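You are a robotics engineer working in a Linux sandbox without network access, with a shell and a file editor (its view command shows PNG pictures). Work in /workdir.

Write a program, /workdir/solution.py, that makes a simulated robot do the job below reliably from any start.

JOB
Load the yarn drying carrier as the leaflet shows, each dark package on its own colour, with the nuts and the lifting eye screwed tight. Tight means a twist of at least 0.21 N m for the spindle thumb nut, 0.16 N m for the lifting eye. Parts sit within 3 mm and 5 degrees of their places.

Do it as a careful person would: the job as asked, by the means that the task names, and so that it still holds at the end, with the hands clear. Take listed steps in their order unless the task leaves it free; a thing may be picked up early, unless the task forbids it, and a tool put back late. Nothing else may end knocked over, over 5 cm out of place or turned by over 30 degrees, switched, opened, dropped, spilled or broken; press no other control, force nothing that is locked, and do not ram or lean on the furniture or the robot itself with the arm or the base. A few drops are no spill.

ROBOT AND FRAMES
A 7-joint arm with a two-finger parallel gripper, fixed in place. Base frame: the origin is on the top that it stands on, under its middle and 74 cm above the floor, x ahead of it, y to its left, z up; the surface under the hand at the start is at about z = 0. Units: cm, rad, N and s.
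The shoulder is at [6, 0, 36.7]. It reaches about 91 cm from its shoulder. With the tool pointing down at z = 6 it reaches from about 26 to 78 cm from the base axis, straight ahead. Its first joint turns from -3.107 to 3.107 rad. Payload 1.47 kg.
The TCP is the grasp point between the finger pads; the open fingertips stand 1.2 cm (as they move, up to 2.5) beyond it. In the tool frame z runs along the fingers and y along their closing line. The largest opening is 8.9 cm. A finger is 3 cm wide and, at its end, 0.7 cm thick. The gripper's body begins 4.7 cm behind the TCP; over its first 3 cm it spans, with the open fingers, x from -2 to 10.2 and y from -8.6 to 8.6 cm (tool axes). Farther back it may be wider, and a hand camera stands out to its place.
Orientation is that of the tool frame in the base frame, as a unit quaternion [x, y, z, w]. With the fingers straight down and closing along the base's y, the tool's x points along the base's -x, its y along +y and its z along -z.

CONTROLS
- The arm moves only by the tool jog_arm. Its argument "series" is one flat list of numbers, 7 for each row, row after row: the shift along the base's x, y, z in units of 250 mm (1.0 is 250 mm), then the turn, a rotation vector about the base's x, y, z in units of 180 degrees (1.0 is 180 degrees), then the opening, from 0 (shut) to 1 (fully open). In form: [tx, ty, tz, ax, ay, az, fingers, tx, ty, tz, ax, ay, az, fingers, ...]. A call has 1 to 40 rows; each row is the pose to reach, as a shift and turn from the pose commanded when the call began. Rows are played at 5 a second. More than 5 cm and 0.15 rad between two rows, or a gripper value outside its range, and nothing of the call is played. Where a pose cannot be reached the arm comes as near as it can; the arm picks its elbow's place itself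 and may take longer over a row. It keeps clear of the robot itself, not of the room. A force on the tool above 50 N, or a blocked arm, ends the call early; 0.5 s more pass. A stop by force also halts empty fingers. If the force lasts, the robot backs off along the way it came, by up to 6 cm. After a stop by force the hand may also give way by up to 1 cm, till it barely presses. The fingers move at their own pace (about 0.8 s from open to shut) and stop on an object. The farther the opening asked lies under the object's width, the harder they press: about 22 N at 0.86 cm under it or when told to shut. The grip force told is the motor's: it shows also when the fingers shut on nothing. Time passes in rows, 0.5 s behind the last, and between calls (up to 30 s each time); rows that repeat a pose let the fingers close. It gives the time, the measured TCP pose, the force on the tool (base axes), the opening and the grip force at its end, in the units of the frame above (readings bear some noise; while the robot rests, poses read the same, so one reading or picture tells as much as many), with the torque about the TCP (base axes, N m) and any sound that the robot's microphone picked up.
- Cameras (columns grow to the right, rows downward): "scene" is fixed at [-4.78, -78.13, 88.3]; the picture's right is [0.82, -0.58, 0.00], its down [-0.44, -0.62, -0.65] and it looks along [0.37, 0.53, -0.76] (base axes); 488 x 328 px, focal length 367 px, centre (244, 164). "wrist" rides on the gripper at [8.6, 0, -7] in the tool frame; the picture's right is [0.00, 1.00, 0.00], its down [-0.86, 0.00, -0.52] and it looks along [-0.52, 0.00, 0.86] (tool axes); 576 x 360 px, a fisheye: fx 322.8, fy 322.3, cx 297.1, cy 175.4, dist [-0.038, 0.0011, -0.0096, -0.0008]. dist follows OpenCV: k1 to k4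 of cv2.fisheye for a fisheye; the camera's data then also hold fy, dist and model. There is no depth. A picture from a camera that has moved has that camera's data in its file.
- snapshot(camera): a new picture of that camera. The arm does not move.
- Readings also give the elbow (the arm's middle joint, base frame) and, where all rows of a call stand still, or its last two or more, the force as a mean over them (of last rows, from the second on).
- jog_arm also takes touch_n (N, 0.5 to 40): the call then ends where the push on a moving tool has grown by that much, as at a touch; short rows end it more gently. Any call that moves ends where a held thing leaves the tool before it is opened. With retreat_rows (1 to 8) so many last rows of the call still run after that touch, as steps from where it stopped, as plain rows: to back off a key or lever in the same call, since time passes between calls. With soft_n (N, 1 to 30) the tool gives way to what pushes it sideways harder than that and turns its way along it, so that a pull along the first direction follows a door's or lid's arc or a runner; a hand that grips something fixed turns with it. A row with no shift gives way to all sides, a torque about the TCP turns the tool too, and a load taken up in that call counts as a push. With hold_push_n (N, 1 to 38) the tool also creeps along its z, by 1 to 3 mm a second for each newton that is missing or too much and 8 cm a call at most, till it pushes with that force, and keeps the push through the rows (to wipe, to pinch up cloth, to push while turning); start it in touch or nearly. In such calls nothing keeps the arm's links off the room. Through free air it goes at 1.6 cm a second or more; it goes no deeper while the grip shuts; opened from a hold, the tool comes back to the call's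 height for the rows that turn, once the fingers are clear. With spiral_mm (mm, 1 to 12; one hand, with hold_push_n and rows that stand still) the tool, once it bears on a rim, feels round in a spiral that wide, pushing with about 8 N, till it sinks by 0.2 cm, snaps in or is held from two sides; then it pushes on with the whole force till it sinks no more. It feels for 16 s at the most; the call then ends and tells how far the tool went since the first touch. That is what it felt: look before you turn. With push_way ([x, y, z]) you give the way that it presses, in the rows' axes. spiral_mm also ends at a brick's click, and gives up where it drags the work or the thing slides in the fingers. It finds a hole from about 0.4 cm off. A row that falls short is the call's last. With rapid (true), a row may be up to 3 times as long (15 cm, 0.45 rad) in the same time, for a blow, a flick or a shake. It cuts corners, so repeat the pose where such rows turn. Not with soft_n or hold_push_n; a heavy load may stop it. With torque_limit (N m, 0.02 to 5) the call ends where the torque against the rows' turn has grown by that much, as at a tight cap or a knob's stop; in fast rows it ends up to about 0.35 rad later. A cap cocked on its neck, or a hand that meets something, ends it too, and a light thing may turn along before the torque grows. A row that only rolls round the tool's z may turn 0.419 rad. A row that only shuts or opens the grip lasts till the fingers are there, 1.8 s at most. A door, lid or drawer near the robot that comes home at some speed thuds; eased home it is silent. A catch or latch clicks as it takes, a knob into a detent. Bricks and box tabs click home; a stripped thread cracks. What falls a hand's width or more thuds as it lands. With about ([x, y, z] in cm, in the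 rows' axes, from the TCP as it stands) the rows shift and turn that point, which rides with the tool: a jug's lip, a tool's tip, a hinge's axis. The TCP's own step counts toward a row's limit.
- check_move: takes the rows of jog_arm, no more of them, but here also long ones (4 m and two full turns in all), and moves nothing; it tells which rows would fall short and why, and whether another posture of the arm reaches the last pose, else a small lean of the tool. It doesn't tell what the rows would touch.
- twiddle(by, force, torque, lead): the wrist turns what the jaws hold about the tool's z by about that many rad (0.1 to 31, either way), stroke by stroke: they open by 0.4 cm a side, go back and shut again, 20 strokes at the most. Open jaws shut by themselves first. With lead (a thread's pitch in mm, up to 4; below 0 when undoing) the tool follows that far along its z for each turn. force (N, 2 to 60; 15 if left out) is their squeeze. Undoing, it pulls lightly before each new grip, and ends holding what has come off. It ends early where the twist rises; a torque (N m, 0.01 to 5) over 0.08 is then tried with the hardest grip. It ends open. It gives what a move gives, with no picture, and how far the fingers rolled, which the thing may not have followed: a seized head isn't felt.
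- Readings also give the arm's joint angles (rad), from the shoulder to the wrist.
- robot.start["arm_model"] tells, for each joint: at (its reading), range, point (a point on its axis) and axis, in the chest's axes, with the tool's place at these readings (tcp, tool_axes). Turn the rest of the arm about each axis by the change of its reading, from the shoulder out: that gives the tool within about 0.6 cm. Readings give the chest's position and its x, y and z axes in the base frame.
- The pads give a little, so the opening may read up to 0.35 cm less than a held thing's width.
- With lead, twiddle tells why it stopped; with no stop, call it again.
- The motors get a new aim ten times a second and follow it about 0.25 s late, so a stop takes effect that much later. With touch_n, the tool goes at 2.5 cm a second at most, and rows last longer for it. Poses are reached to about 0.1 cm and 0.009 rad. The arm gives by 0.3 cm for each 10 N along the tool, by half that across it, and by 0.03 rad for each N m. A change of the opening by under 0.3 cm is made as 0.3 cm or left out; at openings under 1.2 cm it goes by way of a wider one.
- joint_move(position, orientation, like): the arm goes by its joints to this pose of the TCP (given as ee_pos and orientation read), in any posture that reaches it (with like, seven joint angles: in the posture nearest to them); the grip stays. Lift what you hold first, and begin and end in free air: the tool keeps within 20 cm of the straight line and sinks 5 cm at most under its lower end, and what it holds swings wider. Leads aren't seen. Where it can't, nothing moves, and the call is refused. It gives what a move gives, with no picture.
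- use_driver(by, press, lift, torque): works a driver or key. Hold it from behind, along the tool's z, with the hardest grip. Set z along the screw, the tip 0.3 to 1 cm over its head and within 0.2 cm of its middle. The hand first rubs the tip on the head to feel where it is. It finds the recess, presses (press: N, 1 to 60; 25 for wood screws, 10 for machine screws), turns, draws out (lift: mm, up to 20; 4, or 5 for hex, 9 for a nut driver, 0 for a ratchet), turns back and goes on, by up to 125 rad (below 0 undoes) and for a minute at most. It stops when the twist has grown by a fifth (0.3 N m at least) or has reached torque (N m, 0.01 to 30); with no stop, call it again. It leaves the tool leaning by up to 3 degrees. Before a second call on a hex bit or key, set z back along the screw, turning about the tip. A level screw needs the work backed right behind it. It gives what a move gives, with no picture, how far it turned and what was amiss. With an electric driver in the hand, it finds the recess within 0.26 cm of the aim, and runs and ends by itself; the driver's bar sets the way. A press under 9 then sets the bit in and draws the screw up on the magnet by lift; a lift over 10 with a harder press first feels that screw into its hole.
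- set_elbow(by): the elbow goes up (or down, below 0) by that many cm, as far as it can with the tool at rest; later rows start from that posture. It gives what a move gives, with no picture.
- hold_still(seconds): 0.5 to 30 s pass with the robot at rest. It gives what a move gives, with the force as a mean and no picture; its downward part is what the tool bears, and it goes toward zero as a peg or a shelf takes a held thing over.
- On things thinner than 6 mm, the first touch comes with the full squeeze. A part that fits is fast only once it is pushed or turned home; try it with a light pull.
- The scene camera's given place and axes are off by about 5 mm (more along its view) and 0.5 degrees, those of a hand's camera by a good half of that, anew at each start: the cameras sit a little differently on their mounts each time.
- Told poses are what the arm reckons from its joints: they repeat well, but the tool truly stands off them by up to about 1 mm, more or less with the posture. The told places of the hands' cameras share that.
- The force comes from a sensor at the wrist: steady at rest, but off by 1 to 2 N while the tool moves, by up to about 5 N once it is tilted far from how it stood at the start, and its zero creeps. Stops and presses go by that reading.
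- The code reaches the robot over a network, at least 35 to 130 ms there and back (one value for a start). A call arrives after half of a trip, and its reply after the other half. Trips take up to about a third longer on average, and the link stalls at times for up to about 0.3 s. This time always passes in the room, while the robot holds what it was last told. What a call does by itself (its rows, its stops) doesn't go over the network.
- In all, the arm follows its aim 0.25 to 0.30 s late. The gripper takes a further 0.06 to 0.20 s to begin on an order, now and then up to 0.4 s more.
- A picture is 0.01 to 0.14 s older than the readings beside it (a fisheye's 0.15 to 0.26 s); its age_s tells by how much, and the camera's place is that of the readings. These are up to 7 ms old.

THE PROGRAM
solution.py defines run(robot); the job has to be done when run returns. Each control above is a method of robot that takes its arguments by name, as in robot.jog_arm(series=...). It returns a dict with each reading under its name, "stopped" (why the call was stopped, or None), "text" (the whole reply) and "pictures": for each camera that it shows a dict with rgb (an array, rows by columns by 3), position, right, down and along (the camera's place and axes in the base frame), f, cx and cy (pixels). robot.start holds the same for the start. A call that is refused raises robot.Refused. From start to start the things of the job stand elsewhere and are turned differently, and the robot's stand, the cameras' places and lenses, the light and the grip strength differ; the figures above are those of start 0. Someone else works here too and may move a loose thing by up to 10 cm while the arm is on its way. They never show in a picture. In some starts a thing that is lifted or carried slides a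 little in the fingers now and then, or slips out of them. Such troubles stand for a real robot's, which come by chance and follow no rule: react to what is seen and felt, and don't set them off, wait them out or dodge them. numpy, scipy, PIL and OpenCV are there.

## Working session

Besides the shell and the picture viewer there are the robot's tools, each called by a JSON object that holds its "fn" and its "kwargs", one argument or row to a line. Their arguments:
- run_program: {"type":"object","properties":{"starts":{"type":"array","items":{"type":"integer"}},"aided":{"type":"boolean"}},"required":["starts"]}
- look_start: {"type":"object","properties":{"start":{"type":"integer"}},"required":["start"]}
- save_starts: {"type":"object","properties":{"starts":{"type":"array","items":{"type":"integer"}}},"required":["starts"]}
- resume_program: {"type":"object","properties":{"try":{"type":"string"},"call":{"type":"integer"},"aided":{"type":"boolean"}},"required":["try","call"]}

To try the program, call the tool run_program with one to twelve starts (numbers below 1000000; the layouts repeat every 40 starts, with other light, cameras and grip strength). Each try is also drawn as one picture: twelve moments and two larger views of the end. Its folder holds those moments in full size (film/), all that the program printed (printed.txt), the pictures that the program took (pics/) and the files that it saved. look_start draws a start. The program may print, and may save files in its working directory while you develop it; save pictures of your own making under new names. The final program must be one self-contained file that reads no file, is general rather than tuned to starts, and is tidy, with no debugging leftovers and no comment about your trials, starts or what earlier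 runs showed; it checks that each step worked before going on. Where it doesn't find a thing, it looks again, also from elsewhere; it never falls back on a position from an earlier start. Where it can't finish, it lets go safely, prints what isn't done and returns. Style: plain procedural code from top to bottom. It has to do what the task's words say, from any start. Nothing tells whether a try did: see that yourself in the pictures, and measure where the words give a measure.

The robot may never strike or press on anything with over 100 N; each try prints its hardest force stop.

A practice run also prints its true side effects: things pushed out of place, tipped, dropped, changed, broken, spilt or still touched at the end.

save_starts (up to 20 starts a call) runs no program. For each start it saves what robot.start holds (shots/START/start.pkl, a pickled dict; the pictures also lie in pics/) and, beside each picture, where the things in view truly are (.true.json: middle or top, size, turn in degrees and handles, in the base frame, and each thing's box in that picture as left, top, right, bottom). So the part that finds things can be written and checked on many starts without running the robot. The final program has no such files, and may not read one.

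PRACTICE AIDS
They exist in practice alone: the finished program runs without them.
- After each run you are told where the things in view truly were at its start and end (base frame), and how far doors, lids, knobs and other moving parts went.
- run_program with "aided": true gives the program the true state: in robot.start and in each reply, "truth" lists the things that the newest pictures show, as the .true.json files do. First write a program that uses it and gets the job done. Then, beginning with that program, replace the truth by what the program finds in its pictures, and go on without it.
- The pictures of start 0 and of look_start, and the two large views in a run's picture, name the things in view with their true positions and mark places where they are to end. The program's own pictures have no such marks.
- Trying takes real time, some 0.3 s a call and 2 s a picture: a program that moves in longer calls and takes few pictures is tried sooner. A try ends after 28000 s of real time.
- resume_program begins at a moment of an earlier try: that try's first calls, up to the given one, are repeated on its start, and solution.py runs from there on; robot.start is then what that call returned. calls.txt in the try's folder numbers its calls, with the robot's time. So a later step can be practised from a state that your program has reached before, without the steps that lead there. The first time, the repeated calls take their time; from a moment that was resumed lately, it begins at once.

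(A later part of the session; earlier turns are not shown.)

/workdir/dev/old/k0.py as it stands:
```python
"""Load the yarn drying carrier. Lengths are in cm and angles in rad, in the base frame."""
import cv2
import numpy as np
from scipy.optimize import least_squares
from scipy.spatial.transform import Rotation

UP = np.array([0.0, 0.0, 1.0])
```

```bash
cd /workdir; cat dev/k0.py dev/k1.py dev/k3.py
```

```text
"""Load the yarn drying carrier. Lengths are in cm and angles in rad, in the base frame."""
import re

import cv2
import numpy as np
from scipy.optimize import least_squares
from scipy.spatial.transform import Rotation

UP = np.array([0.0, 0.0, 1.0])

# ---------------------------------------------------------------- the arm's shape

SHOULDER = np.array([6.0, 0.0, 36.7])
LIMITS = np.array([[-3.054, 3.054], [-2.025, 2.059], [-3.054, 3.054], [-0.052, 3.159],
                   [-3.054, 3.054], [-1.658, 3.107], [-3.054, 3.054]])
# Balls that fill the links: link, x, y, z, radius.
ARM_BALLS = np.array([
    [0, 0, 0, 0, 6.5], [0, 0, 4, 0, 6.0],
    [1, 0, 8, 0, 5.2], [1, 0, 7.5, 6, 5.2], [1, 0, 4, 11, 5.2], [1, 0, 0, 16, 4.6],
    [2, 0, 0, -7, 4.5], [2, 4, -1.5, -1, 4.8],
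    [3, 0, -6.5, 0, 4.5], [3, -4, -6, 4, 4.3], [3, -7.75, -3, 9, 4.2], [3, -7.75, 0, 15, 4.0],
    [4, 0, 0, -14, 3.9], [4, 0, -1.5, -9.5, 3.8], [4, 0, -3, -5, 3.6], [4, 0, -3, 0, 3.8],
    [5, 0, 2, 0, 4.0], [5, -4, 1.5, 0, 4.0], [5, -7.6, 0, 0, 4.2], [5, -7.6, 0, 4.5, 4.0]])
# Balls that fill the gripper's body and the camera, in the tool frame: x, y, z, radius.
HAND_BALLS = np.array([
    [0, 0, -16.5, 4.0], [0, 1.8, -13, 3.7], [0, -1.8, -13, 3.7], [0, 2.2, -10, 3.3], [0, -2.2, -10, 3.3],
    [0, 0, -7.3, 2.7], [0, 2.8, -7.3, 2.7], [0, -2.8, -7.3, 2.7], [-4.4, 0, -10, 2.3],
    [4.2, 0, -12, 1.3], [6.6, 0, -10.2, 1.2], [9.3, 0, -8.1, 1.9]])
STAND_LOW, STAND_HIGH = np.array([-13.5, -13.5, 6.5]), np.array([13.5, 22.0, 9.7])
# Upright posts: x, y, radius, top.
ROBOT_POSTS = np.array([[0, 0, 11.3, 7], [6, 0, 6.2, 34], [6, 0, 7.6, 12], [-10.5, 15.5, 5.5, 150]])
# A map of the table in cells of 0.5 cm: how far it is to ground that was not seen to be bare, where tall things may stand.
TICKS, TALL = np.arange(-90, 100, 0.5), 30.0
ROOM = np.full((len(TICKS), len(TICKS)), 99.0)


def rz(a):
    c, s, o = np.cos(a), np.sin(a), np.zeros(np.shape(a))
    return np.stack([c, -s, o, s, c, o, o, o, o + 1], -1).reshape(o.shape + (3, 3))


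def ry(a):
    c, s, o = np.cos(a), np.sin(a), np.zeros(np.shape(a))
    return np.stack([c, o, s, o, o + 1, o, -s, o, c], -1).reshape(o.shape + (3, 3))


def wrap(a):
    return (a + np.pi) % (2 * np.pi) - np.pi


def length(v):
    return np.linalg.norm(v, axis=-1)


def unit(v):
    return v / (length(v)[..., None] + 1e-12)


def placed(balls, place, turn):
    return np.column_stack([place + balls[:, :3] @ turn.T, balls[:, 3]])


def pointing_down(yaw, tilt=0.0):
    """Tool axes with the camera toward yaw; a tilt above 0 raises the camera's side."""
    return rz(yaw + np.pi) @ ry(np.pi + tilt)


def finger_reach(width):
    """How far the fingertips stand beyond the TCP at an opening."""
    return np.sqrt(5.5 ** 2 - (width / 2 - 0.95) ** 2) - 3.04


def frames(q):
    """The axes and origins of the seven links, the TCP and the tool's axes at joint angles q."""
    axes = [rz(q[..., 0])]
    for i in range(1, 7):
        axes.append(axes[-1] @ (ry if i % 2 else rz)(q[..., i]))
    upper = SHOULDER + axes[1] @ [0, 0, 29.3]
    elbow = upper + axes[2] @ [5.25, 0, 0]
    wrist = elbow + axes[3] @ [-7.75, 0, 34.25]
    flange = wrist + axes[5] @ [-7.6, 0, 9.7]
    shoulder = np.broadcast_to(SHOULDER, wrist.shape)
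    origins = [shoulder, shoulder, upper, elbow, wrist, wrist, flange]
    return np.stack(axes, -3), np.stack(origins, -2), flange + axes[6] @ [0, 0, 15.0], axes[6] * [-1, -1, 1]


def postures(places, turns, step=0.2):
    """Joint angles for each of the tool poses, over the last joint's range, and the pose that each belongs to."""
    last = np.arange(-2.9, 2.91, step)
    index, q7 = np.repeat(np.arange(len(places)), len(last)), np.tile(last, len(places))
    link6 = (turns[index] * [-1, -1, 1]) @ rz(-q7)
    wrist = places[index] - 15.0 * turns[index, :, 2] - link6 @ [-7.6, 0, 9.7] - SHOULDER
    a, b = np.hypot(5.25, 29.3), np.hypot(7.75, 34.25)
    bend = (length(wrist) ** 2 - a * a - b * b) / (2 * a * b)
    q4 = np.arccos(np.clip(bend, -1, 1)) + np.arctan2(5.25, 29.3) + np.arctan2(7.75, 34.25)
    in4 = [-7.75, 0, 34.25] + np.einsum("nji,j->ni", ry(q4), [5.25, 0, 29.3])
    in6 = np.einsum("nji,nj->ni", link6, wrist)
    lean = in4[:, 2] / np.hypot(in6[:, 0], in6[:, 2])
    found = []
    for side in (1, -1):
        q6 = side * np.arccos(np.clip(lean, -1, 1)) - np.arctan2(in6[:, 0], in6[:, 2])
        in5 = np.einsum("nij,nj->ni", ry(q6), in6)
        q5 = np.arctan2(in4[:, 1], in4[:, 0]) - np.arctan2(in5[:, 1], in5[:, 0])
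        link3 = link6 @ ry(-q6) @ rz(-q5) @ ry(-q4)
        for sign in (1, -1):
            q1 = np.arctan2(sign * link3[:, 1, 2], sign * link3[:, 0, 2])
            q2 = sign * np.arccos(np.clip(link3[:, 2, 2], -1, 1))
            q3 = np.arctan2(sign * link3[:, 2, 1], -sign * link3[:, 2, 0])
            found.append(np.stack([q1, q2, q3, q4, wrap(q5), wrap(q6), q7], 1))
    q = np.concatenate(found)
    good = np.tile((abs(bend) < 0.985) & (abs(lean) < 1), 4) & (joint_room(q) > 0.05)
    return q[good], np.tile(index, 4)[good]


def joint_room(q):
    return np.minimum(q - LIMITS[:, 0], LIMITS[:, 1] - q).min(-1)


def follow(q, places, turns):
    """The postures that jogging leads to from q over a short way: the joints move as little as they can."""
    for _ in range(3):
        axes, origins, tcp, tool = frames(q)
        hinges = np.stack([axes[:, i, :, 2 - i % 2] for i in range(7)], 1)
        jac = np.concatenate([np.cross(hinges, tcp[:, None] - origins) / 100, hinges], 2)
        miss = np.concatenate([(places - tcp) / 100, np.cross(tool, turns, axis=1).sum(2) / 2], 1)
        gram = jac.transpose(0, 2, 1) @ jac + 1e-5 * np.eye(6)
        q = q + (jac @ np.linalg.solve(gram, miss[..., None]))[..., 0]
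    return q


def finger_balls(width):
    tip, half = finger_reach(width), width / 2
    side = [[x, half + 0.3, tip - 0.55, 0.55] for x in (-1.05, 0, 1.05)]
    side += [[x, half + 0.6, tip - z, 0.95] for x in (-0.75, 0.75) for z in (2.0, 3.5)]
    side += [[0, half + 2.4, tip - 5.0, 1.3], [0, half + 3.7, tip - 6.9, 1.4]]
    return np.concatenate([side, np.array(side) * [1, -1, 1, 1]])


def gap_to(side, over):
    """The distance from an upright thing of a point that far beside it and over it; below 0 inside."""
    return np.hypot(np.maximum(side, 0), np.maximum(over, 0)) + np.minimum(np.maximum(side, over), 0)


def post_gaps(centres, radii, posts):
    """The least gap between balls and upright posts, for each posture."""
    side = np.hypot(centres[..., 0, None] - posts[:, 0], centres[..., 1, None] - posts[:, 1]) - posts[:, 2]
    return (gap_to(side, centres[..., 2, None] - posts[:, 3]).min(2) - radii).min(1)


def ball_gaps(centres, radii, one, other):
    return (length(centres[:, one, None] - centres[:, None, other]) - radii[one, None] - radii[other]).min((1, 2))


def clearances(q, width, posts, load=()):
    """For each posture the gaps that the robot keeps to itself, to the table and the posts on it, and to unknown ground."""
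    axes, origins, tcp, tool = frames(q)
    link = ARM_BALLS[:, 0].astype(int)
    hand = np.concatenate([HAND_BALLS, finger_balls(width), np.reshape(load, (-1, 4))])
    centres = np.concatenate([origins[:, link] + np.einsum("nkij,kj->nki", axes[:, link], ARM_BALLS[:, 1:4]),
                              tcp[:, None] + hand[:, :3] @ tool.transpose(0, 2, 1)], 1)
    radii = np.concatenate([ARM_BALLS[:, 4], hand[:, 3]])
    link = np.concatenate([link, np.full(len(HAND_BALLS), 6), np.full(len(hand) - len(HAND_BALLS), 7)])
    moving = link >= 2
    beside = length(np.maximum(np.maximum(STAND_LOW - centres, centres - STAND_HIGH), 0)) - radii
    own = np.min([beside.min(1), post_gaps(centres[:, moving], radii[moving], ROBOT_POSTS),
                  post_gaps(centres[:, link == 1], radii[link == 1], ROBOT_POSTS[-1:]),
                  ball_gaps(centres, radii, link >= 4, link <= 1),
                  ball_gaps(centres, radii, link >= 6, (link == 2) | (link == 3))], 0)
    floor = (centres[..., 2] - radii)[:, link < 7].min(1) - 1.3
    cells = np.searchsorted(TICKS[:-1], centres[..., :2])
    unknown = (gap_to(ROOM[cells[..., 1], cells[..., 0]], centres[..., 2] - TALL) - radii).min(1)
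    return own, np.minimum(floor, post_gaps(centres[:, moving], radii[moving], posts)), unknown


def strain(q, width, posts, load=()):
    """A cost for each posture: 0 with room on all sides, over 100 where it is not to be used."""
    own, room, unknown = clearances(q, width, posts, load)
    joints = joint_room(q)
    cost = np.maximum(2.5 - own, 0) + 1.5 * np.maximum(2.0 - room, 0) + np.clip(2.0 - unknown, 0, 15) + 6 * np.maximum(0.3 - joints, 0)
    return cost + 100 * ((own < 0.4) | (room < 0.15) | (joints < 0.06))


def sweep(q, places, turns, width, posts, load=()):
    """Jog each posture through rows of poses; gives the last postures and the worst cost on the way."""
    worst = np.zeros(len(q))
    for place, turn in zip(places, turns):
        moved = follow(q, place, turn)
        jerk = abs(moved - q).max(1)
        worst = np.maximum(worst, strain(moved, width, posts, load) + 100 * (jerk > 0.6) + 5 * np.maximum(jerk - 0.3, 0))
        q = moved
    return q, worst


def roll_room(q, way, margin, gap):
    """How far the hand can roll on the spot from each posture, with margins to the joints' ends and to the robot itself.

    way is 1 for clockwise from above and -1 for the other way round."""
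    _, _, places, turns = frames(q)
    room, free = 0.0, True
    for angle in np.arange(1, 15) * 0.3:
        q = follow(q, places, rz(-way * angle) @ turns)
        free = free & (joint_room(q) > margin) & (clearances(q, 4.4, ROBOT_POSTS)[0] > gap)
        room = room + 0.3 * free
    return room


def gate(places, height):
    """Where the way to a place leaves the travelling height: above it, but within easy reach."""
    out = places[..., :2] - SHOULDER[:2]
    spot = SHOULDER[:2] + unit(out) * np.clip(length(out), 25, 58)[..., None]
    return np.concatenate([spot, np.full(spot.shape[:-1] + (1,), float(height))], -1)


def approaches(now, places, turns, costs, width, posts, load=(), rise=8.0, back=0.0, inmost=0.0, height=34.0):
    """Ways to one of the tool poses from a gate, the best first. Each passes a pose over it, from where the hand looks.

    That pose lies higher by rise, back from the camera's side by back, and no nearer to the shoulder than inmost."""
    q, index = postures(places, turns)
    q, index = q[costs[index] < 100], index[costs[index] < 100]
    if not len(q):
        return []
    habit = costs[index] + 0.25 * abs(q - now).max(1) + 0.25 * abs(q[:, 2]) + 0.25 * abs(q[:, 4]) + 2 * (abs(q[:, 4]) > 1.3)
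    likely = np.argsort(habit)[:6000]
    q, index, habit = q[likely], index[likely], habit[likely]
    final = strain(q, width, posts)
    order = np.argsort(habit + final)
    order = order[final[order] < 100]
    order = np.concatenate([order[:60], order[60::max(1, len(order) // 120)]])
    if not len(order):
        return []
    q, index, habit, final = q[order], index[order], habit[order], final[order]
    out = (places[index] - SHOULDER) * [1, 1, 0]
    over = places[index] + rise * UP - back * unit(turns[index, :, 0] * [1, 1, 0]) + unit(out) * np.maximum(inmost - length(out), 0)[:, None]
    top = gate(over, max(height, over[:, 2].max()))
    corners = [places[index], places[index] + 3 * UP, over, top]
    way = [a + s * (b - a) for a, b in zip(corners, corners[1:]) for s in np.linspace(0, 1, int(length(b - a).max() / 3.2) + 2)[1:]]
    high, worst = sweep(q, way, [turns[index]] * len(way), width, posts, load)
    flipped = (high[:, 5] < 0.15) | (abs(high[:, 4]) > 1.6)
    cost = habit + (final + worst) / 2 + 4 * flipped
    return [dict(place=places[index[i]], turn=turns[index[i]], over=over[i], gate=top[i], q=q[i], high=high[i],
                 cost=cost[i], index=index[i]) for i in np.argsort(cost) if worst[i] < 100]

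# ---------------------------------------------------------------- moving

NOW = {}  # the latest readings, the opening last asked for, and the correction of the hand camera


def note(reply):
    NOW.update(place=np.array(reply["ee_pos"]), turn=Rotation.from_quat(reply["orientation"]).as_matrix(),
               q=np.array(reply["joint angles"]), width=reply["width"], force=np.array(reply["wrist_force"]))
    return reply


def rows_through(stops, width, stride):
    """Rows that lead from the present pose through the stops, each a place and the tool's axes."""
    rows, place, turn = [], NOW["place"], NOW["turn"]
    for next_place, next_turn in stops:
        swing = Rotation.from_matrix(next_turn @ turn.T).as_rotvec()
        count = int(max(length(next_place - place) / stride, length(swing) / 0.13)) + 1
        for s in np.arange(1, count + 1) / count:
            turned = Rotation.from_rotvec(s * swing) * Rotation.from_matrix(turn @ NOW["turn"].T)
            rows += [*(place + s * (next_place - place) - NOW["place"]) / 25, *turned.as_rotvec() / np.pi, width / 8.9]
        place, turn = next_place, next_turn
    return [float(x) for x in rows]


def in_reach(robot, stops):
    return "fall short" not in robot.check_move(series=rows_through(stops, NOW["opening"], 4.0))["text"]


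def jog(robot, stops, width=None, stride=4.0, **options):
    """Move through the stops; tells whether the last one was reached without a stop."""
    NOW["opening"] = NOW["opening"] if width is None else min(width, 8.9)
    reply = note(robot.jog_arm(series=rows_through(stops, NOW["opening"], stride), **options))
    return not reply["stopped"] and length(NOW["place"] - stops[-1][0]) < 0.5


def set_fingers(robot, width):
    NOW["opening"] = min(width, 8.9)
    note(robot.jog_arm(series=[0.0] * 6 + [float(NOW["opening"] / 8.9)]))


def line_costs(starts, goals, posts, load):
    """The worst cost on straight joint-space lines; a tool that sinks or swings wide is ruled out too."""
    s = np.linspace(0, 1, 17)[1:-1, None, None]
    q = starts + s * (goals - starts)
    a, b, tcp = frames(starts)[2], frames(goals)[2], frames(q)[2]
    astray = (tcp[..., 2] < np.minimum(a[:, 2], b[:, 2]) - 4) | (length(tcp - a - s * (b - a)) > 19)
    return (strain(q.reshape(-1, 7), NOW["width"], posts, load).reshape(astray.shape) + 100 * astray).max(0)


def swing_to(robot, q, splits=2):
    """Go to a posture by the joints; a move that is refused is tried in halves."""
    _, _, place, turn = frames(q)
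    try:
        reply = note(robot.joint_move(position=place.tolist(), like=q.tolist(),
                                      orientation=Rotation.from_matrix(turn).as_quat().tolist()))
    except robot.Refused:
        return splits > 0 and swing_to(robot, (NOW["q"] + q) / 2, splits - 1) and swing_to(robot, q, splits - 1)
    return not reply["stopped"] and length(NOW["place"] - place) < 1.0


def carry_to(robot, q, posts, load):
    """Go to a posture; a load is taken along the tool's way at an even pace where jogging can follow that way."""
    _, _, places, turns = frames(np.linspace(NOW["q"], q, int(abs(q - NOW["q"]).max() / 0.1) + 2)[1:])
    if len(load) and sweep(NOW["q"][None], places[:, None], turns[:, None], NOW["width"], posts, load)[1][0] < 100:
        stops = list(zip(places, turns))
        if all(jog(robot, stops[i:i + 8], stride=4.5) for i in range(0, len(stops), 8)) and abs(NOW["q"] - q).max() < 0.15:
            return True
    return swing_to(robot, q)


def travel(robot, goal, posts, load=()):
    """Go by the joints to a posture at travelling height, straight or by way of a posture in between."""
    if line_costs(NOW["q"][None], goal[None], posts, load)[0] < 100 and carry_to(robot, goal, posts, load):
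        return True
    spread = np.random.default_rng(0).normal(size=(150, 7)) * [0.5, 0.35, 0.5, 0.4, 0.5, 0.4, 0.5]
    vias = (NOW["q"] + goal) / 2 + [0, 0, 0, -0.3, 0, 0, 0] + spread
    low = min(NOW["place"][2], frames(goal)[2][2])
    vias = vias[(strain(vias, NOW["width"], posts, load) < 1) & (frames(vias)[2][:, 2] > low)]
    if not len(vias):
        return False
    here, there = np.tile(NOW["q"], (len(vias), 1)), np.tile(goal, (len(vias), 1))
    cost = line_costs(here, vias, posts, load) + line_costs(vias, there, posts, load)
    cost += abs(vias - here).max(1) + abs(vias - there).max(1)
    return any(carry_to(robot, vias[i], posts, load) and carry_to(robot, goal, posts, load) for i in np.argsort(cost)[:3] if cost[i] < 100)


def snap(robot):
    """A picture from the hand at rest, with the balls that hide things in it."""
    note(robot.hold_still(seconds=0.5))
    pic = robot.snapshot(camera="wrist")["pictures"]["wrist"]
    pic = dict(pic, **{key: np.array(pic[key], float) for key in ("position", "right", "down", "along")})
    return dict(pic, hiders=placed(finger_balls(NOW["width"]) + [0, 0, 0, 0.2], NOW["place"], NOW["turn"]))


def view(robot, target, side, posts):
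    """Bring the hand camera high over a spot of the table, looking straight down; side picks the way round."""
    out = np.subtract(target[:2], SHOULDER[:2])
    yaws = np.arctan2(out[1], out[0]) + side * np.array([1.2, 1.5, 0.9, 2.0, 0.4])
    turns = pointing_down(yaws, 0.545)
    spots = [*(SHOULDER[:2] + unit(out) * np.clip(length(out), 30, 62)), 45] - rz(yaws) @ [6, 0, 0]
    q, index = postures(spots - turns @ [8.6, 0, -7], turns, 0.1)
    if not len(q):
        return False
    cost = strain(q, NOW["width"], posts) + 0.5 * index + 0.2 * abs(q - NOW["q"]).max(1) + 0.5 * abs(q[:, 2])
    return any(travel(robot, q[i], posts) for i in np.argsort(cost)[:12:4] if cost[i] < 100)
```

```bash
cd /workdir; cat dev/k5.py
```

```text
# ---------------------------------------------------------------- taking and putting down

HELD = {}  # the part in the fingers, with its place and axes in the tool frame
LEANS = np.array([0, 0.2, -0.2, 0.4, -0.4, 0.6, -0.6, 0.8, -0.8])
CLEAR = 1.3  # how much wider than a part the fingers open
LOWEST = 14.0  # the TCP's least height over a spindle, whose tip would meet the palm


def load_balls():
    return balls_of(HELD) if HELD else ()


def held_pose():
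    return NOW["place"] + NOW["turn"] @ HELD["place"], NOW["turn"] @ HELD["turn"]


def still_holding():
    return bool(HELD) and abs(NOW["width"] - HELD["width"]) < 0.4


def travel_height(part):
    return 44.0 if part.get("kind") == "eye" else 34.0


def rise(robot):
    """Go straight up out of the things on the table, and on to the nearest gate."""
    height = max(travel_height(HELD), NOW["place"][2])
    clear = np.array([*NOW["place"][:2], min(NOW["place"][2] + height - 26, height)])
    return jog(robot, [(clear, NOW["turn"]), (gate(clear, height), NOW["turn"])])


def go_to_gate(robot, ways, posts):
    """Travel to the gate of the first of the ways that the arm can follow to its end."""
    for way in ways[:1] + ways[4:40:8]:
        if travel(robot, way["high"], posts, load_balls()) and in_reach(robot, [(way[key], way["turn"]) for key in ("over", "place")]):
            return way
        if HELD and not still_holding():
            break
    return None


def settle(robot, place, turn):
    """Move to a pose, and once more if the arm stops short of it."""
    reached = jog(robot, [(place, turn)], stride=2.0)
    if reached and length((NOW["place"] - place)[:2]) > 0.05:
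        reached = jog(robot, [(place, turn)])
    return reached


def lower_to(robot, z, force, stride=0.4, **options):
    """Lower the TCP by touch; tells whether it got there. A stop is a touch only if the hand gets no farther from there."""
    turn = NOW["turn"]
    for _ in range(5):
        before = NOW["place"]
        if jog(robot, [(np.array([*before[:2], z]), turn)], stride=stride, touch_n=force, **options):
            return True
        if before[2] - NOW["place"][2] < 0.15 or (HELD and not still_holding()):
            break
    return False


def level(axis):
    """The least turn that takes the upright to an axis."""
    return Rotation.align_vectors([axis], [UP])[0].as_matrix()


def heading(vector):
    return np.arctan2(vector[..., 1], vector[..., 0])


def clutter(pic, points, turns, width):
    """For each grip, how much lies where the fingertips would come down beside a low part."""
    prints = np.array([[x, side * (width / 2 + y), 0] for x in np.linspace(-1.7, 1.7, 12) for y in np.linspace(0.45, 1.6, 6) for side in (1, -1)])
    return busy(pic, points[:, None] + prints @ rz(heading(turns[:, :, 1]) + np.pi / 2).transpose(0, 2, 1)).mean(1)


def grips(part):
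    """The tool poses that take a part, a cost for each, and the width that the fingers shut on."""
    kind, axis = part["kind"], part["turn"][:, 2]
    width = {"eye": 1.1}.get(kind, 2 * SHAPES[kind]["radius"])
    if not standing(part):
        # From the side, slanted toward the top end, so that the hand is still above it once the part is upright.
        heights, slants = ([9.8, 8.5, 11, 7.2, 12.2, 6, 13.2], [0.35, 0.2, 0.5, 0, 0.65, 0.8]) if kind == "eye" else ([3.4], [0.8, 0.7, 0.9])
        rank, side, order = (g.ravel() for g in np.meshgrid(range(len(heights)), [1, -1], range(len(slants))))
        slant, points = np.take(slants, order), part["place"] + np.take(heights, rank)[:, None] * axis
        turns = rz(heading(axis)) @ ry(np.arccos(axis[2])) @ pointing_down((side + 1) * np.pi / 2, side * (slant - np.pi / 2))
        inside = np.stack([-side * np.minimum(2 * slant, 1), 0 * side, finger_reach(width) - (0.65 - 0.5 * np.sin(slant)) / np.cos(slant)], -1)
        places = points - np.einsum("nij,nj->ni", turns, inside if kind == "eye" else 0 * inside + [0, 0, 0.6])
        hand = (places - part["place"])[:, None] + HAND_BALLS[:, :3] @ turns.transpose(0, 2, 1)
        too_low = (hand @ axis - HAND_BALLS[:, 3]).min(1) < 1.5
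        costs = 0.3 * (rank + order) + 12 * clutter(part["pics"][0], points, turns, width) * (kind == "eye")
        return places, turns, costs + 100 * too_low, width
    if kind == "eye":
        yaw, lean = (g.ravel() for g in np.meshgrid(heading(part["turn"][:, 0]) + np.array([0, np.pi]), LEANS[:5]))
        turns = pointing_down(yaw, lean)
        return middle(part) - 1.2 * turns[:, :, 2], turns, 8 * abs(lean), width
    yaw, lean = (g.ravel() for g in np.meshgrid(YAWS, LEANS))
    turns, height = part["turn"] @ pointing_down(yaw, lean), {"package": 4.3, "nut": 1.15}.get(kind, 0.6)
    bite = np.clip((height - 0.1 - 1.5 * abs(np.sin(lean))) / np.cos(lean), -0.2, 1.0)
    places = part["place"] + height * axis - (finger_reach(width) - bite)[:, None] * turns[:, :, 2]
    costs = 6 * abs(lean) + 8 * abs(turns[:, 2, 1])
    if kind != "package" and part["pics"]:
        costs += 12 * clutter(part["pics"][0], np.tile(middle(part), (len(yaw), 1)), turns, width)
    return places, turns, costs, width


def recheck(pic, part):
    """Fit a part anew to a fresh picture; tells whether it is still there."""
    shape, pic = SHAPES[part["kind"]], masked(pic, stack_balls())
    if part["kind"] == "eye":
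        ring = middle(part) + 1.61 * RING @ part["turn"].T
        return in_sight(pic, ring).mean() < 0.6 or share(pic, ring, "yellow") > 0.5
    if in_sight(pic, around(middle(part), shape["radius"])).mean() < 0.8:
        return True
    edges, lean = shifted(shape["edges"], -shape["middle"] * UP), 0.15 * (part["kind"] != "nut")
    fits = [fit([pic], edges, middle(part), part["turn"], [0.5, 0.5, 0.03, give, give, 0], (6, 3, 2, 1.2)) for give in (0, lean)]
    centre, turn, quality = fits[int(fits[1][2] > fits[0][2] + 0.12)]
    if quality < 0.42 or recognise(pic, part["kind"], centre + shape["middle"] * turn[:, 2]) != part["name"]:
        return False
    part.update(place=centre - shape["middle"] * turn[:, 2], turn=level(turn[:, 2]))
    return True


def reach_down(robot, goal, turn, width):
    """Come down on a grip, the last bit by touch; tells whether the fingers got down beside the part.

    A fingertip that lands on a low rim is drawn in past it."""
    if not (jog(robot, [(goal + 5.0 * UP, turn)], stride=2.5) and settle(robot, goal + 3.0 * UP, turn)):
        return False
    if lower_to(robot, goal[2], 5):
        return True
    if NOW["place"][2] > goal[2] + 1.2:
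        return False
    jog(robot, [(NOW["place"] + 0.3 * UP, turn)])
    set_fingers(robot, width + 0.5)
    return lower_to(robot, goal[2], 5, 0.2) or (NOW["place"][2] < goal[2] + 0.25 and jog(robot, [(NOW["place"] + 0.1 * UP, turn)]))


def shut_on(robot, part, width):
    """Shut the fingers; if they hold something of that width, the part becomes the held one."""
    set_fingers(robot, 0.0)
    if abs(NOW["width"] + 0.15 - width) > 0.45:
        return False
    PARTS[:] = [other for other in PARTS if other is not part]
    centre, turn = NOW["turn"].T @ (middle(part) - NOW["place"]) * [1, 0, 1], NOW["turn"].T @ part["turn"]
    turn = Rotation.align_vectors([turn[:, 2] * [1, 0, 1]], [turn[:, 2]])[0].as_matrix() @ turn
    HELD.update(part, width=NOW["width"], turn=turn, place=centre - SHAPES[part["kind"]]["middle"] * turn[:, 2])
    return True


def take(robot, part):
    """Take a part and lift it; tells whether it is in the fingers."""
    is_eye, shunned = part["kind"] == "eye", 0.0
    for _ in range(3):
        (places, turns, costs, width), posts = grips(part), obstacles(but_part=part)
        opening = width + CLEAR + 1.2 * (is_eye and standing(part))
        load = [[0, 0, z, 1.5] for z in range(4, 20, 3)] if is_eye and standing(part) else [[0, 0, 2.6, width / 2]]
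        way = go_to_gate(robot, approaches(NOW["q"], places, turns, costs + shunned, opening, posts, load,
                                           rise=20 if is_eye and not standing(part) else 8, inmost=22, height=travel_height(part)), obstacles())
        if way is None:
            return False
        if not (jog(robot, [(way["over"], way["turn"])], opening) and recheck(snap(robot), part)):
            return False
        place, turn = (some[way["index"]] for some in grips(part)[:2])
        if reach_down(robot, place, turn, width) and shut_on(robot, part, width):
            jog(robot, [(NOW["place"] + 3.0 * UP, turn)], stride=0.7)
            return still_holding() and jog(robot, [(way[key], way["turn"]) for key in ("over", "gate")]) and still_holding()
        set_fingers(robot, opening)
        jog(robot, [(way[key], way["turn"]) for key in ("over", "gate")])
        shunned += 4 * (turns[:, :, 1] @ turn[:, 1]) ** 8 * (length(places - place) < (1.6 if is_eye else 9))
    return False


def holding_upright(spot):
    """The tool pose nearest to the present one that holds the part upright with its foot at a spot."""
    turn = level(held_pose()[1][:, 2]).T @ NOW["turn"]
    return spot - turn @ HELD["place"], turn


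def put_down(robot):
    """Stand the held part on a free spot and draw the hand back; tells whether it was let go there."""
    opening, spots = HELD["width"] + CLEAR + 1.5 * (HELD["kind"] == "eye"), list(SPOTS)
    while spots and still_holding():
        turns, posts = np.tile(rz(YAWS) @ HELD["turn"].T, (len(spots), 1, 1)), obstacles()
        places, costs = np.repeat(spots, len(YAWS), 0) - turns @ HELD["place"], 0.4 * np.repeat(range(len(spots)), len(YAWS))
        way = go_to_gate(robot, approaches(NOW["q"], places, turns, costs, opening, posts, load_balls(), height=travel_height(HELD)), posts)
        if way is None:
            return False
        spot, pic = spots.pop(way["index"] // len(YAWS)), masked(snap(robot), placed(load_balls(), NOW["place"], NOW["turn"]))
        area = np.array([around(spot, radius) for radius in (0.7, 1.4, 2.1, 2.8)])
        if (in_sight(pic, area) & ~plain(pic, area)).mean() > 0.15:
            continue
        if jog(robot, [(way["over"], way["turn"]), (way["place"] + 2.0 * UP, way["turn"])], stride=2.5):
            if not lower_to(robot, way["place"][2] - 1.2, 3, 0.2) and still_holding():
                PARTS.append(dict(kind=HELD["kind"], name=HELD["name"], place=held_pose()[0], turn=np.eye(3), pics=[]))
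                SPOTS[:] = [other for other in SPOTS if other is not spot]
                HELD.clear()
                set_fingers(robot, opening)
                jog(robot, [(NOW["place"] - 7 * NOW["turn"][:, 2], NOW["turn"])], stride=2.0)
                jog(robot, [(np.array([*NOW["place"][:2], 34.0]), NOW["turn"])])
                return True
        jog(robot, [(way[key], way["turn"]) for key in ("over", "gate")])
    return False


# ---------------------------------------------------------------- loading

def from_tool(pic):
    """The picture with its camera given in the tool frame. The fingers hide nothing that lies between them."""
    axes = {key: pic[key] @ NOW["turn"] for key in ("right", "down", "along")}
    return dict(pic, **axes, position=(pic["position"] - NOW["place"]) @ NOW["turn"], hiders=np.zeros((0, 4)))


def measure_eye(pics):
    """See how the eye hangs in the fingers now: its ring first, then its foot, which shows best over several pictures."""
    ring, _, quality = fit(pics[-1:], RING_EDGES, middle(HELD), HELD["turn"], [0, 0.1, 0.3, 0, 0, 0], (12, 8, 5, 3, 2))
    ahead, aside = (g.ravel() for g in np.meshgrid(np.arange(-0.3, 0.3, 0.004), np.arange(-0.04, 0.04, 0.004)))
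    turns = Rotation.from_rotvec(np.stack([aside, ahead, 0 * ahead], -1)).as_matrix() @ HELD["turn"]
    score = np.mean([edge_share(pic, ROD_EDGES, ring, turns) for pic in pics[-3:]], 0) - 0.4 * np.minimum(np.hypot(ahead, aside), 0.1)
    HELD.update(place=ring - RING_Z * turns[score.argmax(), :, 2], turn=turns[score.argmax()])
    return quality > 0.3


def measure_held(pic):
    """See how a round part sits in the fingers now."""
    shape, axis = SHAPES[HELD["kind"]], HELD["turn"][:, 2]
    angle, pivot = np.arctan2(axis[0], axis[2]), shape["height"] - (1.5 if HELD["kind"] == "package" else 0.6)
    grip, edges = HELD["place"] + pivot * axis, shifted(shape["edges"], -pivot * UP)
    windows, swings = (8, 5, 3, 1.5), (0,) if HELD["kind"] == "nut" else (0, 0.25, -0.25)
    kept = fit([pic], edges, grip, ry(angle), [0.3, 0.2, 0, 0, 0, 0], windows)
    moved = max((fit([pic], edges, grip + [0, 0, slid], ry(angle + swung), [0.03, 0.2, 0.3, 0, 0.4 * max(swings), 0], windows)
                 for slid in (0, 0.5, 1) for swung in swings), key=lambda f: f[2])
    place, turn, quality = moved if moved[2] > kept[2] + 0.1 or abs(kept[0][0] - grip[0]) > 0.3 else kept
    if quality > 0.35:
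        HELD.update(place=place - pivot * turn[:, 2], turn=turn)
    return quality > 0.35


def aim(pic, index):
    """Fit the carrier to a picture, turned anew only if that fits far better, then the top of one spindle.

    Gives that spindle's place, or None."""
    pic = masked(masked(pic, stack_balls()), placed(load_balls(), NOW["place"], NOW["turn"]) if HELD else ())
    fits = [fit_carrier([pic], CARRIER["place"], CARRIER["turn"], swing) for swing in (0, 0.1)]
    place, turn, quality = fits[int(fits[1][2] > fits[0][2] + 0.1)]
    if quality < 0.4:
        return None
    CARRIER.update(place=place, turn=turn)
    return place if index == 3 else fit([pic], spindle_edges(index), spindle(index), np.eye(3), [0.1, 0.1, 0, 0, 0, 0], (3, 2, 1.5))[0]


def hover(robot, index, foot, offset=0.0):
    """Bring the held part upright over a spindle's tip, by sight; tells whether it got there."""
    is_eye, turns, pics = index == 3, rz(YAWS) @ HELD["turn"].T, []
    behind_stack = 1 + np.cos(3 * (heading(turns[:, :, 0]) - heading(CARRIER["turn"][:, 0])))
    ways = approaches(NOW["q"], spindle(index, foot) - turns @ HELD["place"], turns, 3 * is_eye * behind_stack,
                      5.6 if is_eye else HELD["width"] + CLEAR, obstacles(but_spindle=index),
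                      rise=TIPS[0] + 2 - foot, back=0 if is_eye else 3.5, height=travel_height(HELD))
    way = go_to_gate(robot, ways, obstacles())
    if way is None or not jog(robot, [(way["over"], way["turn"])]):
        return False
    for _ in range(5):
        pic = snap(robot)
        pics.append(from_tool(pic))
        target = aim(pic, index) if still_holding() and (measure_eye(pics) if is_eye else measure_held(pics[-1])) else None
        if target is None:
            return False
        place, turn = held_pose()
        if turn[2, 2] > np.cos(0.05) and place[2] < TIPS[index] + 4:
            return settle(robot, *holding_upright(target + offset + (TIPS[index] + 0.7) * UP))
        jog(robot, [holding_upright(np.array([*(target if is_eye else place)[:2], max(TIPS[index] + 2.5, place[2] - 7)]))], stride=2.5)
    return False


def shows_on(pic, index, name, loose=0.0):
    """Whether a picture shows the newest part of a stack in its place, or up to a loose height above it."""
    kind, foot = STACKS[index][-1], spindle(index, stack_top(STACKS[index][:-1]) + loose / 2)
    if kind == "eye":
        turns = rz(YAWS[:12])
        turn = turns[edge_share(pic, SHAPES[kind]["edges"], foot, turns, 3.0).argmax()]
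        place, _, quality = fit([pic], SHAPES[kind]["edges"], foot, turn, [0.3, 0.3, 0.3, 0, 0, 0.2], (8, 6, 4, 3, 2))
        return quality > 0.35 and abs(place[2] - foot[2]) < 0.7
    if kind != "nut":
        pic = masked(pic, [[*spindle(index, z), 0.8] for z in np.arange(stack_top(STACKS[index]) + 1.5, TIPS[index], 0.8)])
    place, _, quality = fit([pic], SHAPES[kind]["edges"], foot, np.eye(3), [0.15, 0.15, 0.3, 0, 0, 0], (5, 3, 2, 1.5))
    return quality > 0.4 and abs(place[2] - foot[2]) < 0.45 + loose / 2 and recognise(pic, kind, place + SHAPES[kind]["height"] * UP) == name


def seen_from_above(robot, index, name, loose=0.0):
    """Look from two sides whether the newest part of a stack is in its place."""
    for side in (1, -1):
        if view(robot, spindle(index) + rz(heading(spindle(index) - SHOULDER)) @ [0, 5 * side, 0], side, obstacles()):
            pic = snap(robot)
            aim(pic, index)
            if shows_on(pic, index, name, loose):
                return True
    return False


def seated(robot, index, name):
    """Draw the hand up and look whether the newest part is in its place."""
    turn, up = NOW["turn"], np.array([*NOW["place"][:2], max(NOW["place"][2] + 5, 23)])
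    jog(robot, [(up, turn), (up + UP - 3.5 * unit(turn[:, 0] * [1, 1, 0]), turn)])
    good = shows_on(snap(robot), index, name)
    rise(robot)
    return good or seen_from_above(robot, index, name)


def come_over(robot, index, z, width, yaws=YAWS, rolling=0.0):
    """Bring the empty hand upright down on a spindle's axis by touch, in a posture that lets it roll that far.

    Tells whether it began to come down there."""
    places, posts = np.tile(spindle(index, z), (len(yaws), 1)), obstacles(but_spindle=index)
    ways = approaches(NOW["q"], places, pointing_down(yaws), 0 * yaws, width, posts, rise=max(24 - z, 5))
    if ways and rolling:
        room = sum(roll_room(np.array([way["q"] for way in ways]), way, 0.16, 0.3) for way in (1, -1))
        ways = [ways[i] for i in np.argsort([way["cost"] for way in ways] + 15 * np.maximum(rolling - room, 0))]
    way = go_to_gate(robot, ways, obstacles())
    if way is None or not (jog(robot, [(way["over"], way["turn"])], width) and settle(robot, way["over"] - UP, way["turn"])):
        return False
    lower_to(robot, z, 8)
    return True


def slip_on(robot, index):
    """Slide the held part down a spindle as far as the hand can follow, and let go; tells whether it is in its place."""
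    kind, name = HELD["kind"], HELD["name"]
    foot = max(stack_top(STACKS[index]) + 0.15, LOWEST + HELD["place"] @ HELD["turn"][:, 2])
    for offset in [0.0, *around(np.zeros(3), 0.3, 4)]:
        if not hover(robot, index, foot, offset):
            return False
        above, goal = NOW["place"][2], max(NOW["place"][2] + foot - held_pose()[0][2], LOWEST)
        if lower_to(robot, goal, 14, soft_n=1.5) or NOW["place"][2] < goal + 0.5 or not still_holding():
            break
        jog(robot, [(np.array([*NOW["place"][:2], above + 1]), NOW["turn"])], stride=0.6, soft_n=1.5)
        rise(robot)
    else:
        return False
    set_fingers(robot, HELD["width"] + CLEAR)
    HELD.clear()
    STACKS[index].append(kind)
    if seated(robot, index, name):
        return True
    pressed = come_over(robot, index, max(stack_top(STACKS[index]) + finger_reach(2.2) + 0.2, LOWEST), 2.2)
    if pressed and seated(robot, index, name):
        return True
    STACKS[index].pop()
    return False
```

```bash
cd /workdir; cat dev/k6.py; cat dev/dbg.py
```

```text
# ---------------------------------------------------------------- screwing

# For each part: the opening that clears it as the hand goes back, its width, the TCP's height, and the twist (N m) to end on.
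SCREWS = {"nut": dict(opening=4.4, width=3.05, grip=19.8, twist=0.28), "eye": dict(opening=5.6, width=0.95, grip=22.9, twist=0.26)}
TRAVEL = 0.8  # how far a part sinks as it is screwed home
PRESSING = dict(hold_push_n=4, push_way=[0, 0, -1])


def roll_rows(angle, step):
    count = int(abs(angle) / step) + 1
    return np.ravel([[0, 0, 0, 0, 0, -s * angle / np.pi, NOW["opening"] / 8.9] for s in np.arange(1, count + 1) / count]).tolist()


def free_roll(robot, way):
    """How far the hand can roll from here: 1 is the way that tightens and -1 the way back."""
    short = re.search(r"fall short: row (\d+)", robot.check_move(series=roll_rows(way * 4.19, 0.3))["text"])
    return max(min(roll_room(NOW["q"][None], way, 0.08, -9)[0], 0.3 * int(short[1]) - 0.45 if short else 4.2), 0.0)


def roll(robot, angle, step, **options):
    """Roll the hand on the spot, clockwise from above; tells whether the twist stopped it."""
    return "torque" in (note(robot.jog_arm(series=roll_rows(angle, step), **options))["stopped"] or "")


def run_down(robot, kind):
    """Screw down the part between the fingers, stroke by stroke; tells whether it twice withstood the full twist."""
    screw, home, proofs, centre, options = SCREWS[kind], False, 0, NOW["place"], PRESSING
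    for _ in range(40):
        if free_roll(robot, 1) < (0.7 if home else 1.5):
            set_fingers(robot, screw["opening"])
            back = free_roll(robot, -1)
            roll(robot, -back if kind == "nut" else -np.pi * (back > np.pi), 0.4)
            jog(robot, [(np.array([*centre[:2], screw["grip"]]), level(-NOW["turn"][:, 2]).T @ NOW["turn"])])
        set_fingers(robot, 0.0)
        stroke, before = free_roll(robot, 1), NOW["place"]
        if stroke < 0.25 or abs(NOW["width"] - screw["width"]) > 0.45:
            break
        if home:
            home = roll(robot, min(stroke, 0.7), 0.05, torque_limit=screw["twist"])
            proofs = proofs + 1 if home else 0
            if proofs == 2:
                break
            set_fingers(robot, screw["width"] + 1.0)
        else:
            home = roll(robot, stroke, 0.25, torque_limit=0.12, soft_n=2, **options)
            centre, options = (before + NOW["place"]) / 2, {}
    set_fingers(robot, screw["opening"])
    return proofs == 2


def tighten(robot, index, yaws):
    """Screw tight the nut or eye that stands on its thread; tells whether it is tight in its place.

    The hand comes down on it with the camera toward one of the yaws."""
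    kind = STACKS[index][-1]
    for _ in range(3):
        if not (rise(robot) and come_over(robot, index, SCREWS[kind]["grip"], SCREWS[kind]["opening"], yaws, 3.9)):
            return False
        tight = run_down(robot, kind)
        yaws = heading(NOW["turn"][:, 0]) + (np.array([0, np.pi]) if kind == "eye" else YAWS)
        if seated(robot, index, kind) and tight:
            return True
        if not seen_from_above(robot, index, kind, TRAVEL):
            break
    return False


def thread_takes(robot, hanging):
    """Turn the held eye back a little, then forward, and try it with a light pull; tells whether the thread holds it.

    hanging is the upward force that was read with the eye in free air."""
    z = NOW["place"][2]
    roll(robot, -min(free_roll(robot, -1), max(2.0 - free_roll(robot, 1), 0.2)), 0.2, soft_n=2)
    roll(robot, min(free_roll(robot, 1), 2.5), 0.2, torque_limit=0.12, soft_n=2, **PRESSING)
    pull = np.clip(NOW["force"][2] - hanging + 4, 3, 16)
    free = jog(robot, [(np.array([*NOW["place"][:2], z + 0.7]), NOW["turn"])], stride=0.1, touch_n=float(pull))
    lower_to(robot, z - 0.6, 3, 0.2, soft_n=1.5)
    return not free


def feel_in(robot, index, spiral):
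    """Feel round with the held part until it has sunk on its thread's tip; tells whether it has."""
    reply = note(robot.jog_arm(series=[0.0] * 35, spiral_mm=spiral, **PRESSING))
    return "held from two sides" in reply["text"] and length(held_pose()[0] - spindle(index, TIPS[index] - 0.6)) < 0.7


def screw_on(robot, index):
    """Set the held nut or eye on its thread and screw it tight; tells whether it is tight in its place."""
    kind = HELD["kind"]
    if not hover(robot, index, stack_top(STACKS[index])):
        return False
    hanging = NOW["force"][2]
    lower_to(robot, NOW["place"][2] - 2.2, 3, 0.2, soft_n=1.5)
    for spiral in (3, 4, 5):
        if kind == "nut":
            caught = feel_in(robot, index, spiral)
        else:
            caught = thread_takes(robot, hanging) or (feel_in(robot, index, spiral) and thread_takes(robot, hanging))
        if caught or not still_holding():
            break
    if not (caught and still_holding()):
        jog(robot, [(NOW["place"] + 2 * UP, NOW["turn"])], stride=0.3, soft_n=1.5)
        return False
    HELD.clear()
    STACKS[index].append(kind)
    set_fingers(robot, SCREWS[kind]["opening"])
    if tighten(robot, index, heading(NOW["turn"][:, 0]) + (np.array([0, np.pi]) if kind == "eye" else YAWS)):
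        return True
    STACKS[index].pop()
    return False


# ---------------------------------------------------------------- the job

def fetch(robot, part):
    """Take a part so that it can be loaded; one that lies is first stood up on a free spot."""
    if part["kind"] == "eye" and not inspect_eye(robot, part):
        return False
    if standing(part):
        return take(robot, part)
    if not (take(robot, part) and put_down(robot)):
        return False
    part = PARTS[-1]
    return (part["kind"] != "eye" or inspect_eye(robot, part)) and standing(part) and take(robot, part)


def free_hand(robot):
    """Get the hand empty and up out of the way; tells whether it is empty."""
    if not still_holding():
        HELD.clear()
    rise(robot)
    if HELD and not put_down(robot) and still_holding():
        return False
    HELD.clear()
    set_fingers(robot, 8.9)
    return True


def on_after_all(robot, index, kind, name):
    """After a setback, look whether the part has got onto its spindle nevertheless, and finish it if so."""
    STACKS[index].append(kind)
    if kind not in ("nut", "eye"):
        done = seen_from_above(robot, index, name)
    else:
        done = seen_from_above(robot, index, name, TRAVEL) and tighten(robot, index, YAWS)
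    if not done:
        STACKS[index].pop()
    return done


def do_step(robot, index, kind, name):
    """Load one part; after a setback the table is looked over anew and the step begins again."""
    for attempt in range(6):
        parts = [part for part in PARTS if part["name"] == name]
        if parts and fetch(robot, parts[attempt % len(parts)]) and (screw_on if kind in ("nut", "eye") else slip_on)(robot, index):
            return True
        if not (free_hand(robot) and survey(robot)):
            break
        if name in missing() and on_after_all(robot, index, kind, name):
            return True
    return False


def run(robot):
    note(robot.start)
    NOW["opening"] = 8.9
    rise(robot)
    if not survey(robot):
        print("Not done: the carrier was not found, so nothing is loaded.")
        return
    for number, step in enumerate(STEPS):
        if not do_step(robot, *step):
            print("Not done:", ", ".join(name for _, _, name in STEPS[number:]))
            return
    print("The carrier is loaded and tight.")


import pickle,time,sys
np.set_printoptions(precision=2,suppress=True,linewidth=250)
LOG=[]; _F=open('trace.txt','w'); _D=[0]; _T=[0.0]
def _s(x,n=150):
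    if isinstance(x,dict): return '{%s %s}'%(x.get('name',''),_s(x.get('place','')))
    if isinstance(x,tuple): return '('+', '.join(_s(y) for y in x)+')'
    if isinstance(x,np.ndarray) and x.shape==(3,3): return 'z'+str(x[:,2])
    if isinstance(x,(float,np.floating)): return '%.2f'%x
    if isinstance(x,list) and x and isinstance(x[0],dict): return '[%d]'%len(x)
    return str(x)[:n].replace('\n','')
def P(*a): print(' '*_D[0],*a,file=_F,flush=True)
def _trace(name):
    f=globals()[name]
    def g(*a,**k):
        args=' '.join(_s(x,30) for x in a if isinstance(x,(int,str,float,dict)))
        big=name in _BIG
        if big: P('>',name,args,'t=%.0f'%_T[0]); _D[0]+=1
        try: r=f(*a,**k)
        finally:
            if big: _D[0]-=1
        P('<',name,'' if big else args,'=',_s(r)); return r
    globals()[name]=g
_BIG=[n for n in 'do_step survey take slip_on screw_on tighten run_down hover seated put_down inspect_eye free_hand come_over on_after_all seen_from_above'.split() if n in globals()]
for n in _BIG+[n for n in 'recheck measure_held measure_eye aim find_carrier reach_down shut_on eye_in shows_on feel_in thread_takes'.split() if n in globals()]: _trace(n)
_snap=snap
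def snap(robot):
    p=_snap(robot); p['i']=len(LOG)
    LOG.append(dict(pic=p,p=NOW['place'],R=NOW['turn'],w=NOW['width'],held={k:v for k,v in HELD.items() if k!='pics'},stacks=[list(s) for s in STACKS],carrier=dict(CARRIER),cam=dict(CAMERA),parts=[dict(x,pics=[q['i'] for q in x['pics']]) for x in PARTS],spots=list(SPOTS),t=_T[0],truth=_TR[0]))
    P('snap',len(LOG)-1,NOW['place']); return p
_fit=fit; _LASTFIT=[None]
def fit(*a,**k):
    r=_fit(*a,**k); _LASTFIT[0]=r
    import sys
    who=sys._getframe(1).f_code.co_name
    if who in ('recheck','shows_on','fit_carrier_','measure_eye'): P('  fit',who,_s(r))
    return r
_mh=measure_held
def measure_held(pic):
    b=(HELD['place'].copy(),HELD['turn'][:,2].copy()); r=_mh(pic); P('  held',b[0],b[1],'->',HELD['place'],HELD['turn'][:,2]); return r
_me=measure_eye
def measure_eye(pics):
    b=(HELD['place'].copy(),HELD['turn'][:,2].copy()); r=_me(pics); P('  held',b[0],b[1],'->',HELD['place'],HELD['turn'][:,2]); return r
_sv=survey
def survey(robot):
    r=_sv(robot); P('  found',CARRIER.get('place'),'missing',missing(),'spots',[s[:2].round() for s in SPOTS],[(p['name'],p['place'].round(1)) for p in PARTS]); return r
_gg=go_to_gate
def go_to_gate(robot,ways,posts):
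    w=_gg(robot,ways,posts)
    P('way',len(ways),'None' if w is None else 'rank %d cost %.1f z%s x%s q%s'%([i for i,x in enumerate(ways) if x is w][0],w['cost'],w['turn'][:,2],w['turn'][:,0],w['q'])); return w
_TR=[None]
class _R:
    def __init__(s,r): s.r=r; s.start=r.start; s.Refused=r.Refused; s.n=0
    def __getattr__(s,name):
        def call(**k):
            try: r=getattr(s.r,name)(**k)
            except s.r.Refused as e: P('REFUSED',name,NOW['q'],np.array(k.get('like',0)),str(e)[:60]); raise
            s.n+=1
            _T[0]=r.get('t',_T[0])
            if r.get('truth'): _TR[0]=r['truth']
            o={a:b for a,b in k.items() if a not in('series','position','orientation','like','seconds','camera')}
            if name=='check_move':
                if 'fall short' in r['text'] and sys._getframe(1).f_code.co_name!='free_roll': P('#%d'%s.n,name,r['text'][:200])
            elif name not in('snapshot','hold_still') and (o or r.get('stopped') or r.get('heard') or _VERB[0]):
                ex={a:b for a,b in r.items() if a in('heard','fingers rolled','strokes','the tool went since the first touch')}
                P('#%d'%s.n,name,','.join('%s=%s'%(a[:6],b) for a,b in o.items() if a!='push_way'),'p',np.array(r['ee_pos']),'w',r['width'],'F',r['wrist_force'],'T',r['wrist_torque'],'q7 %.1f'%r['joint angles'][6],'STOP '+str(r['stopped'])[11:(110 if 'spiral_mm' in k else 60)] if r.get('stopped') else '',_s(str(ex),120) if ex else '', r['text'][r['text'].find('the twist'):][:70] if name=='twiddle' else '')
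            return r
        return call
_VERB=[False]
_run=run
def run(robot):
    try: _run(_R(robot))
    finally:
        pickle.dump(LOG,open('log.pkl','wb')); print('stacks',[len(s) for s in STACKS],'t %.0f cpu %.0f'%(_T[0],time.process_time()))
```

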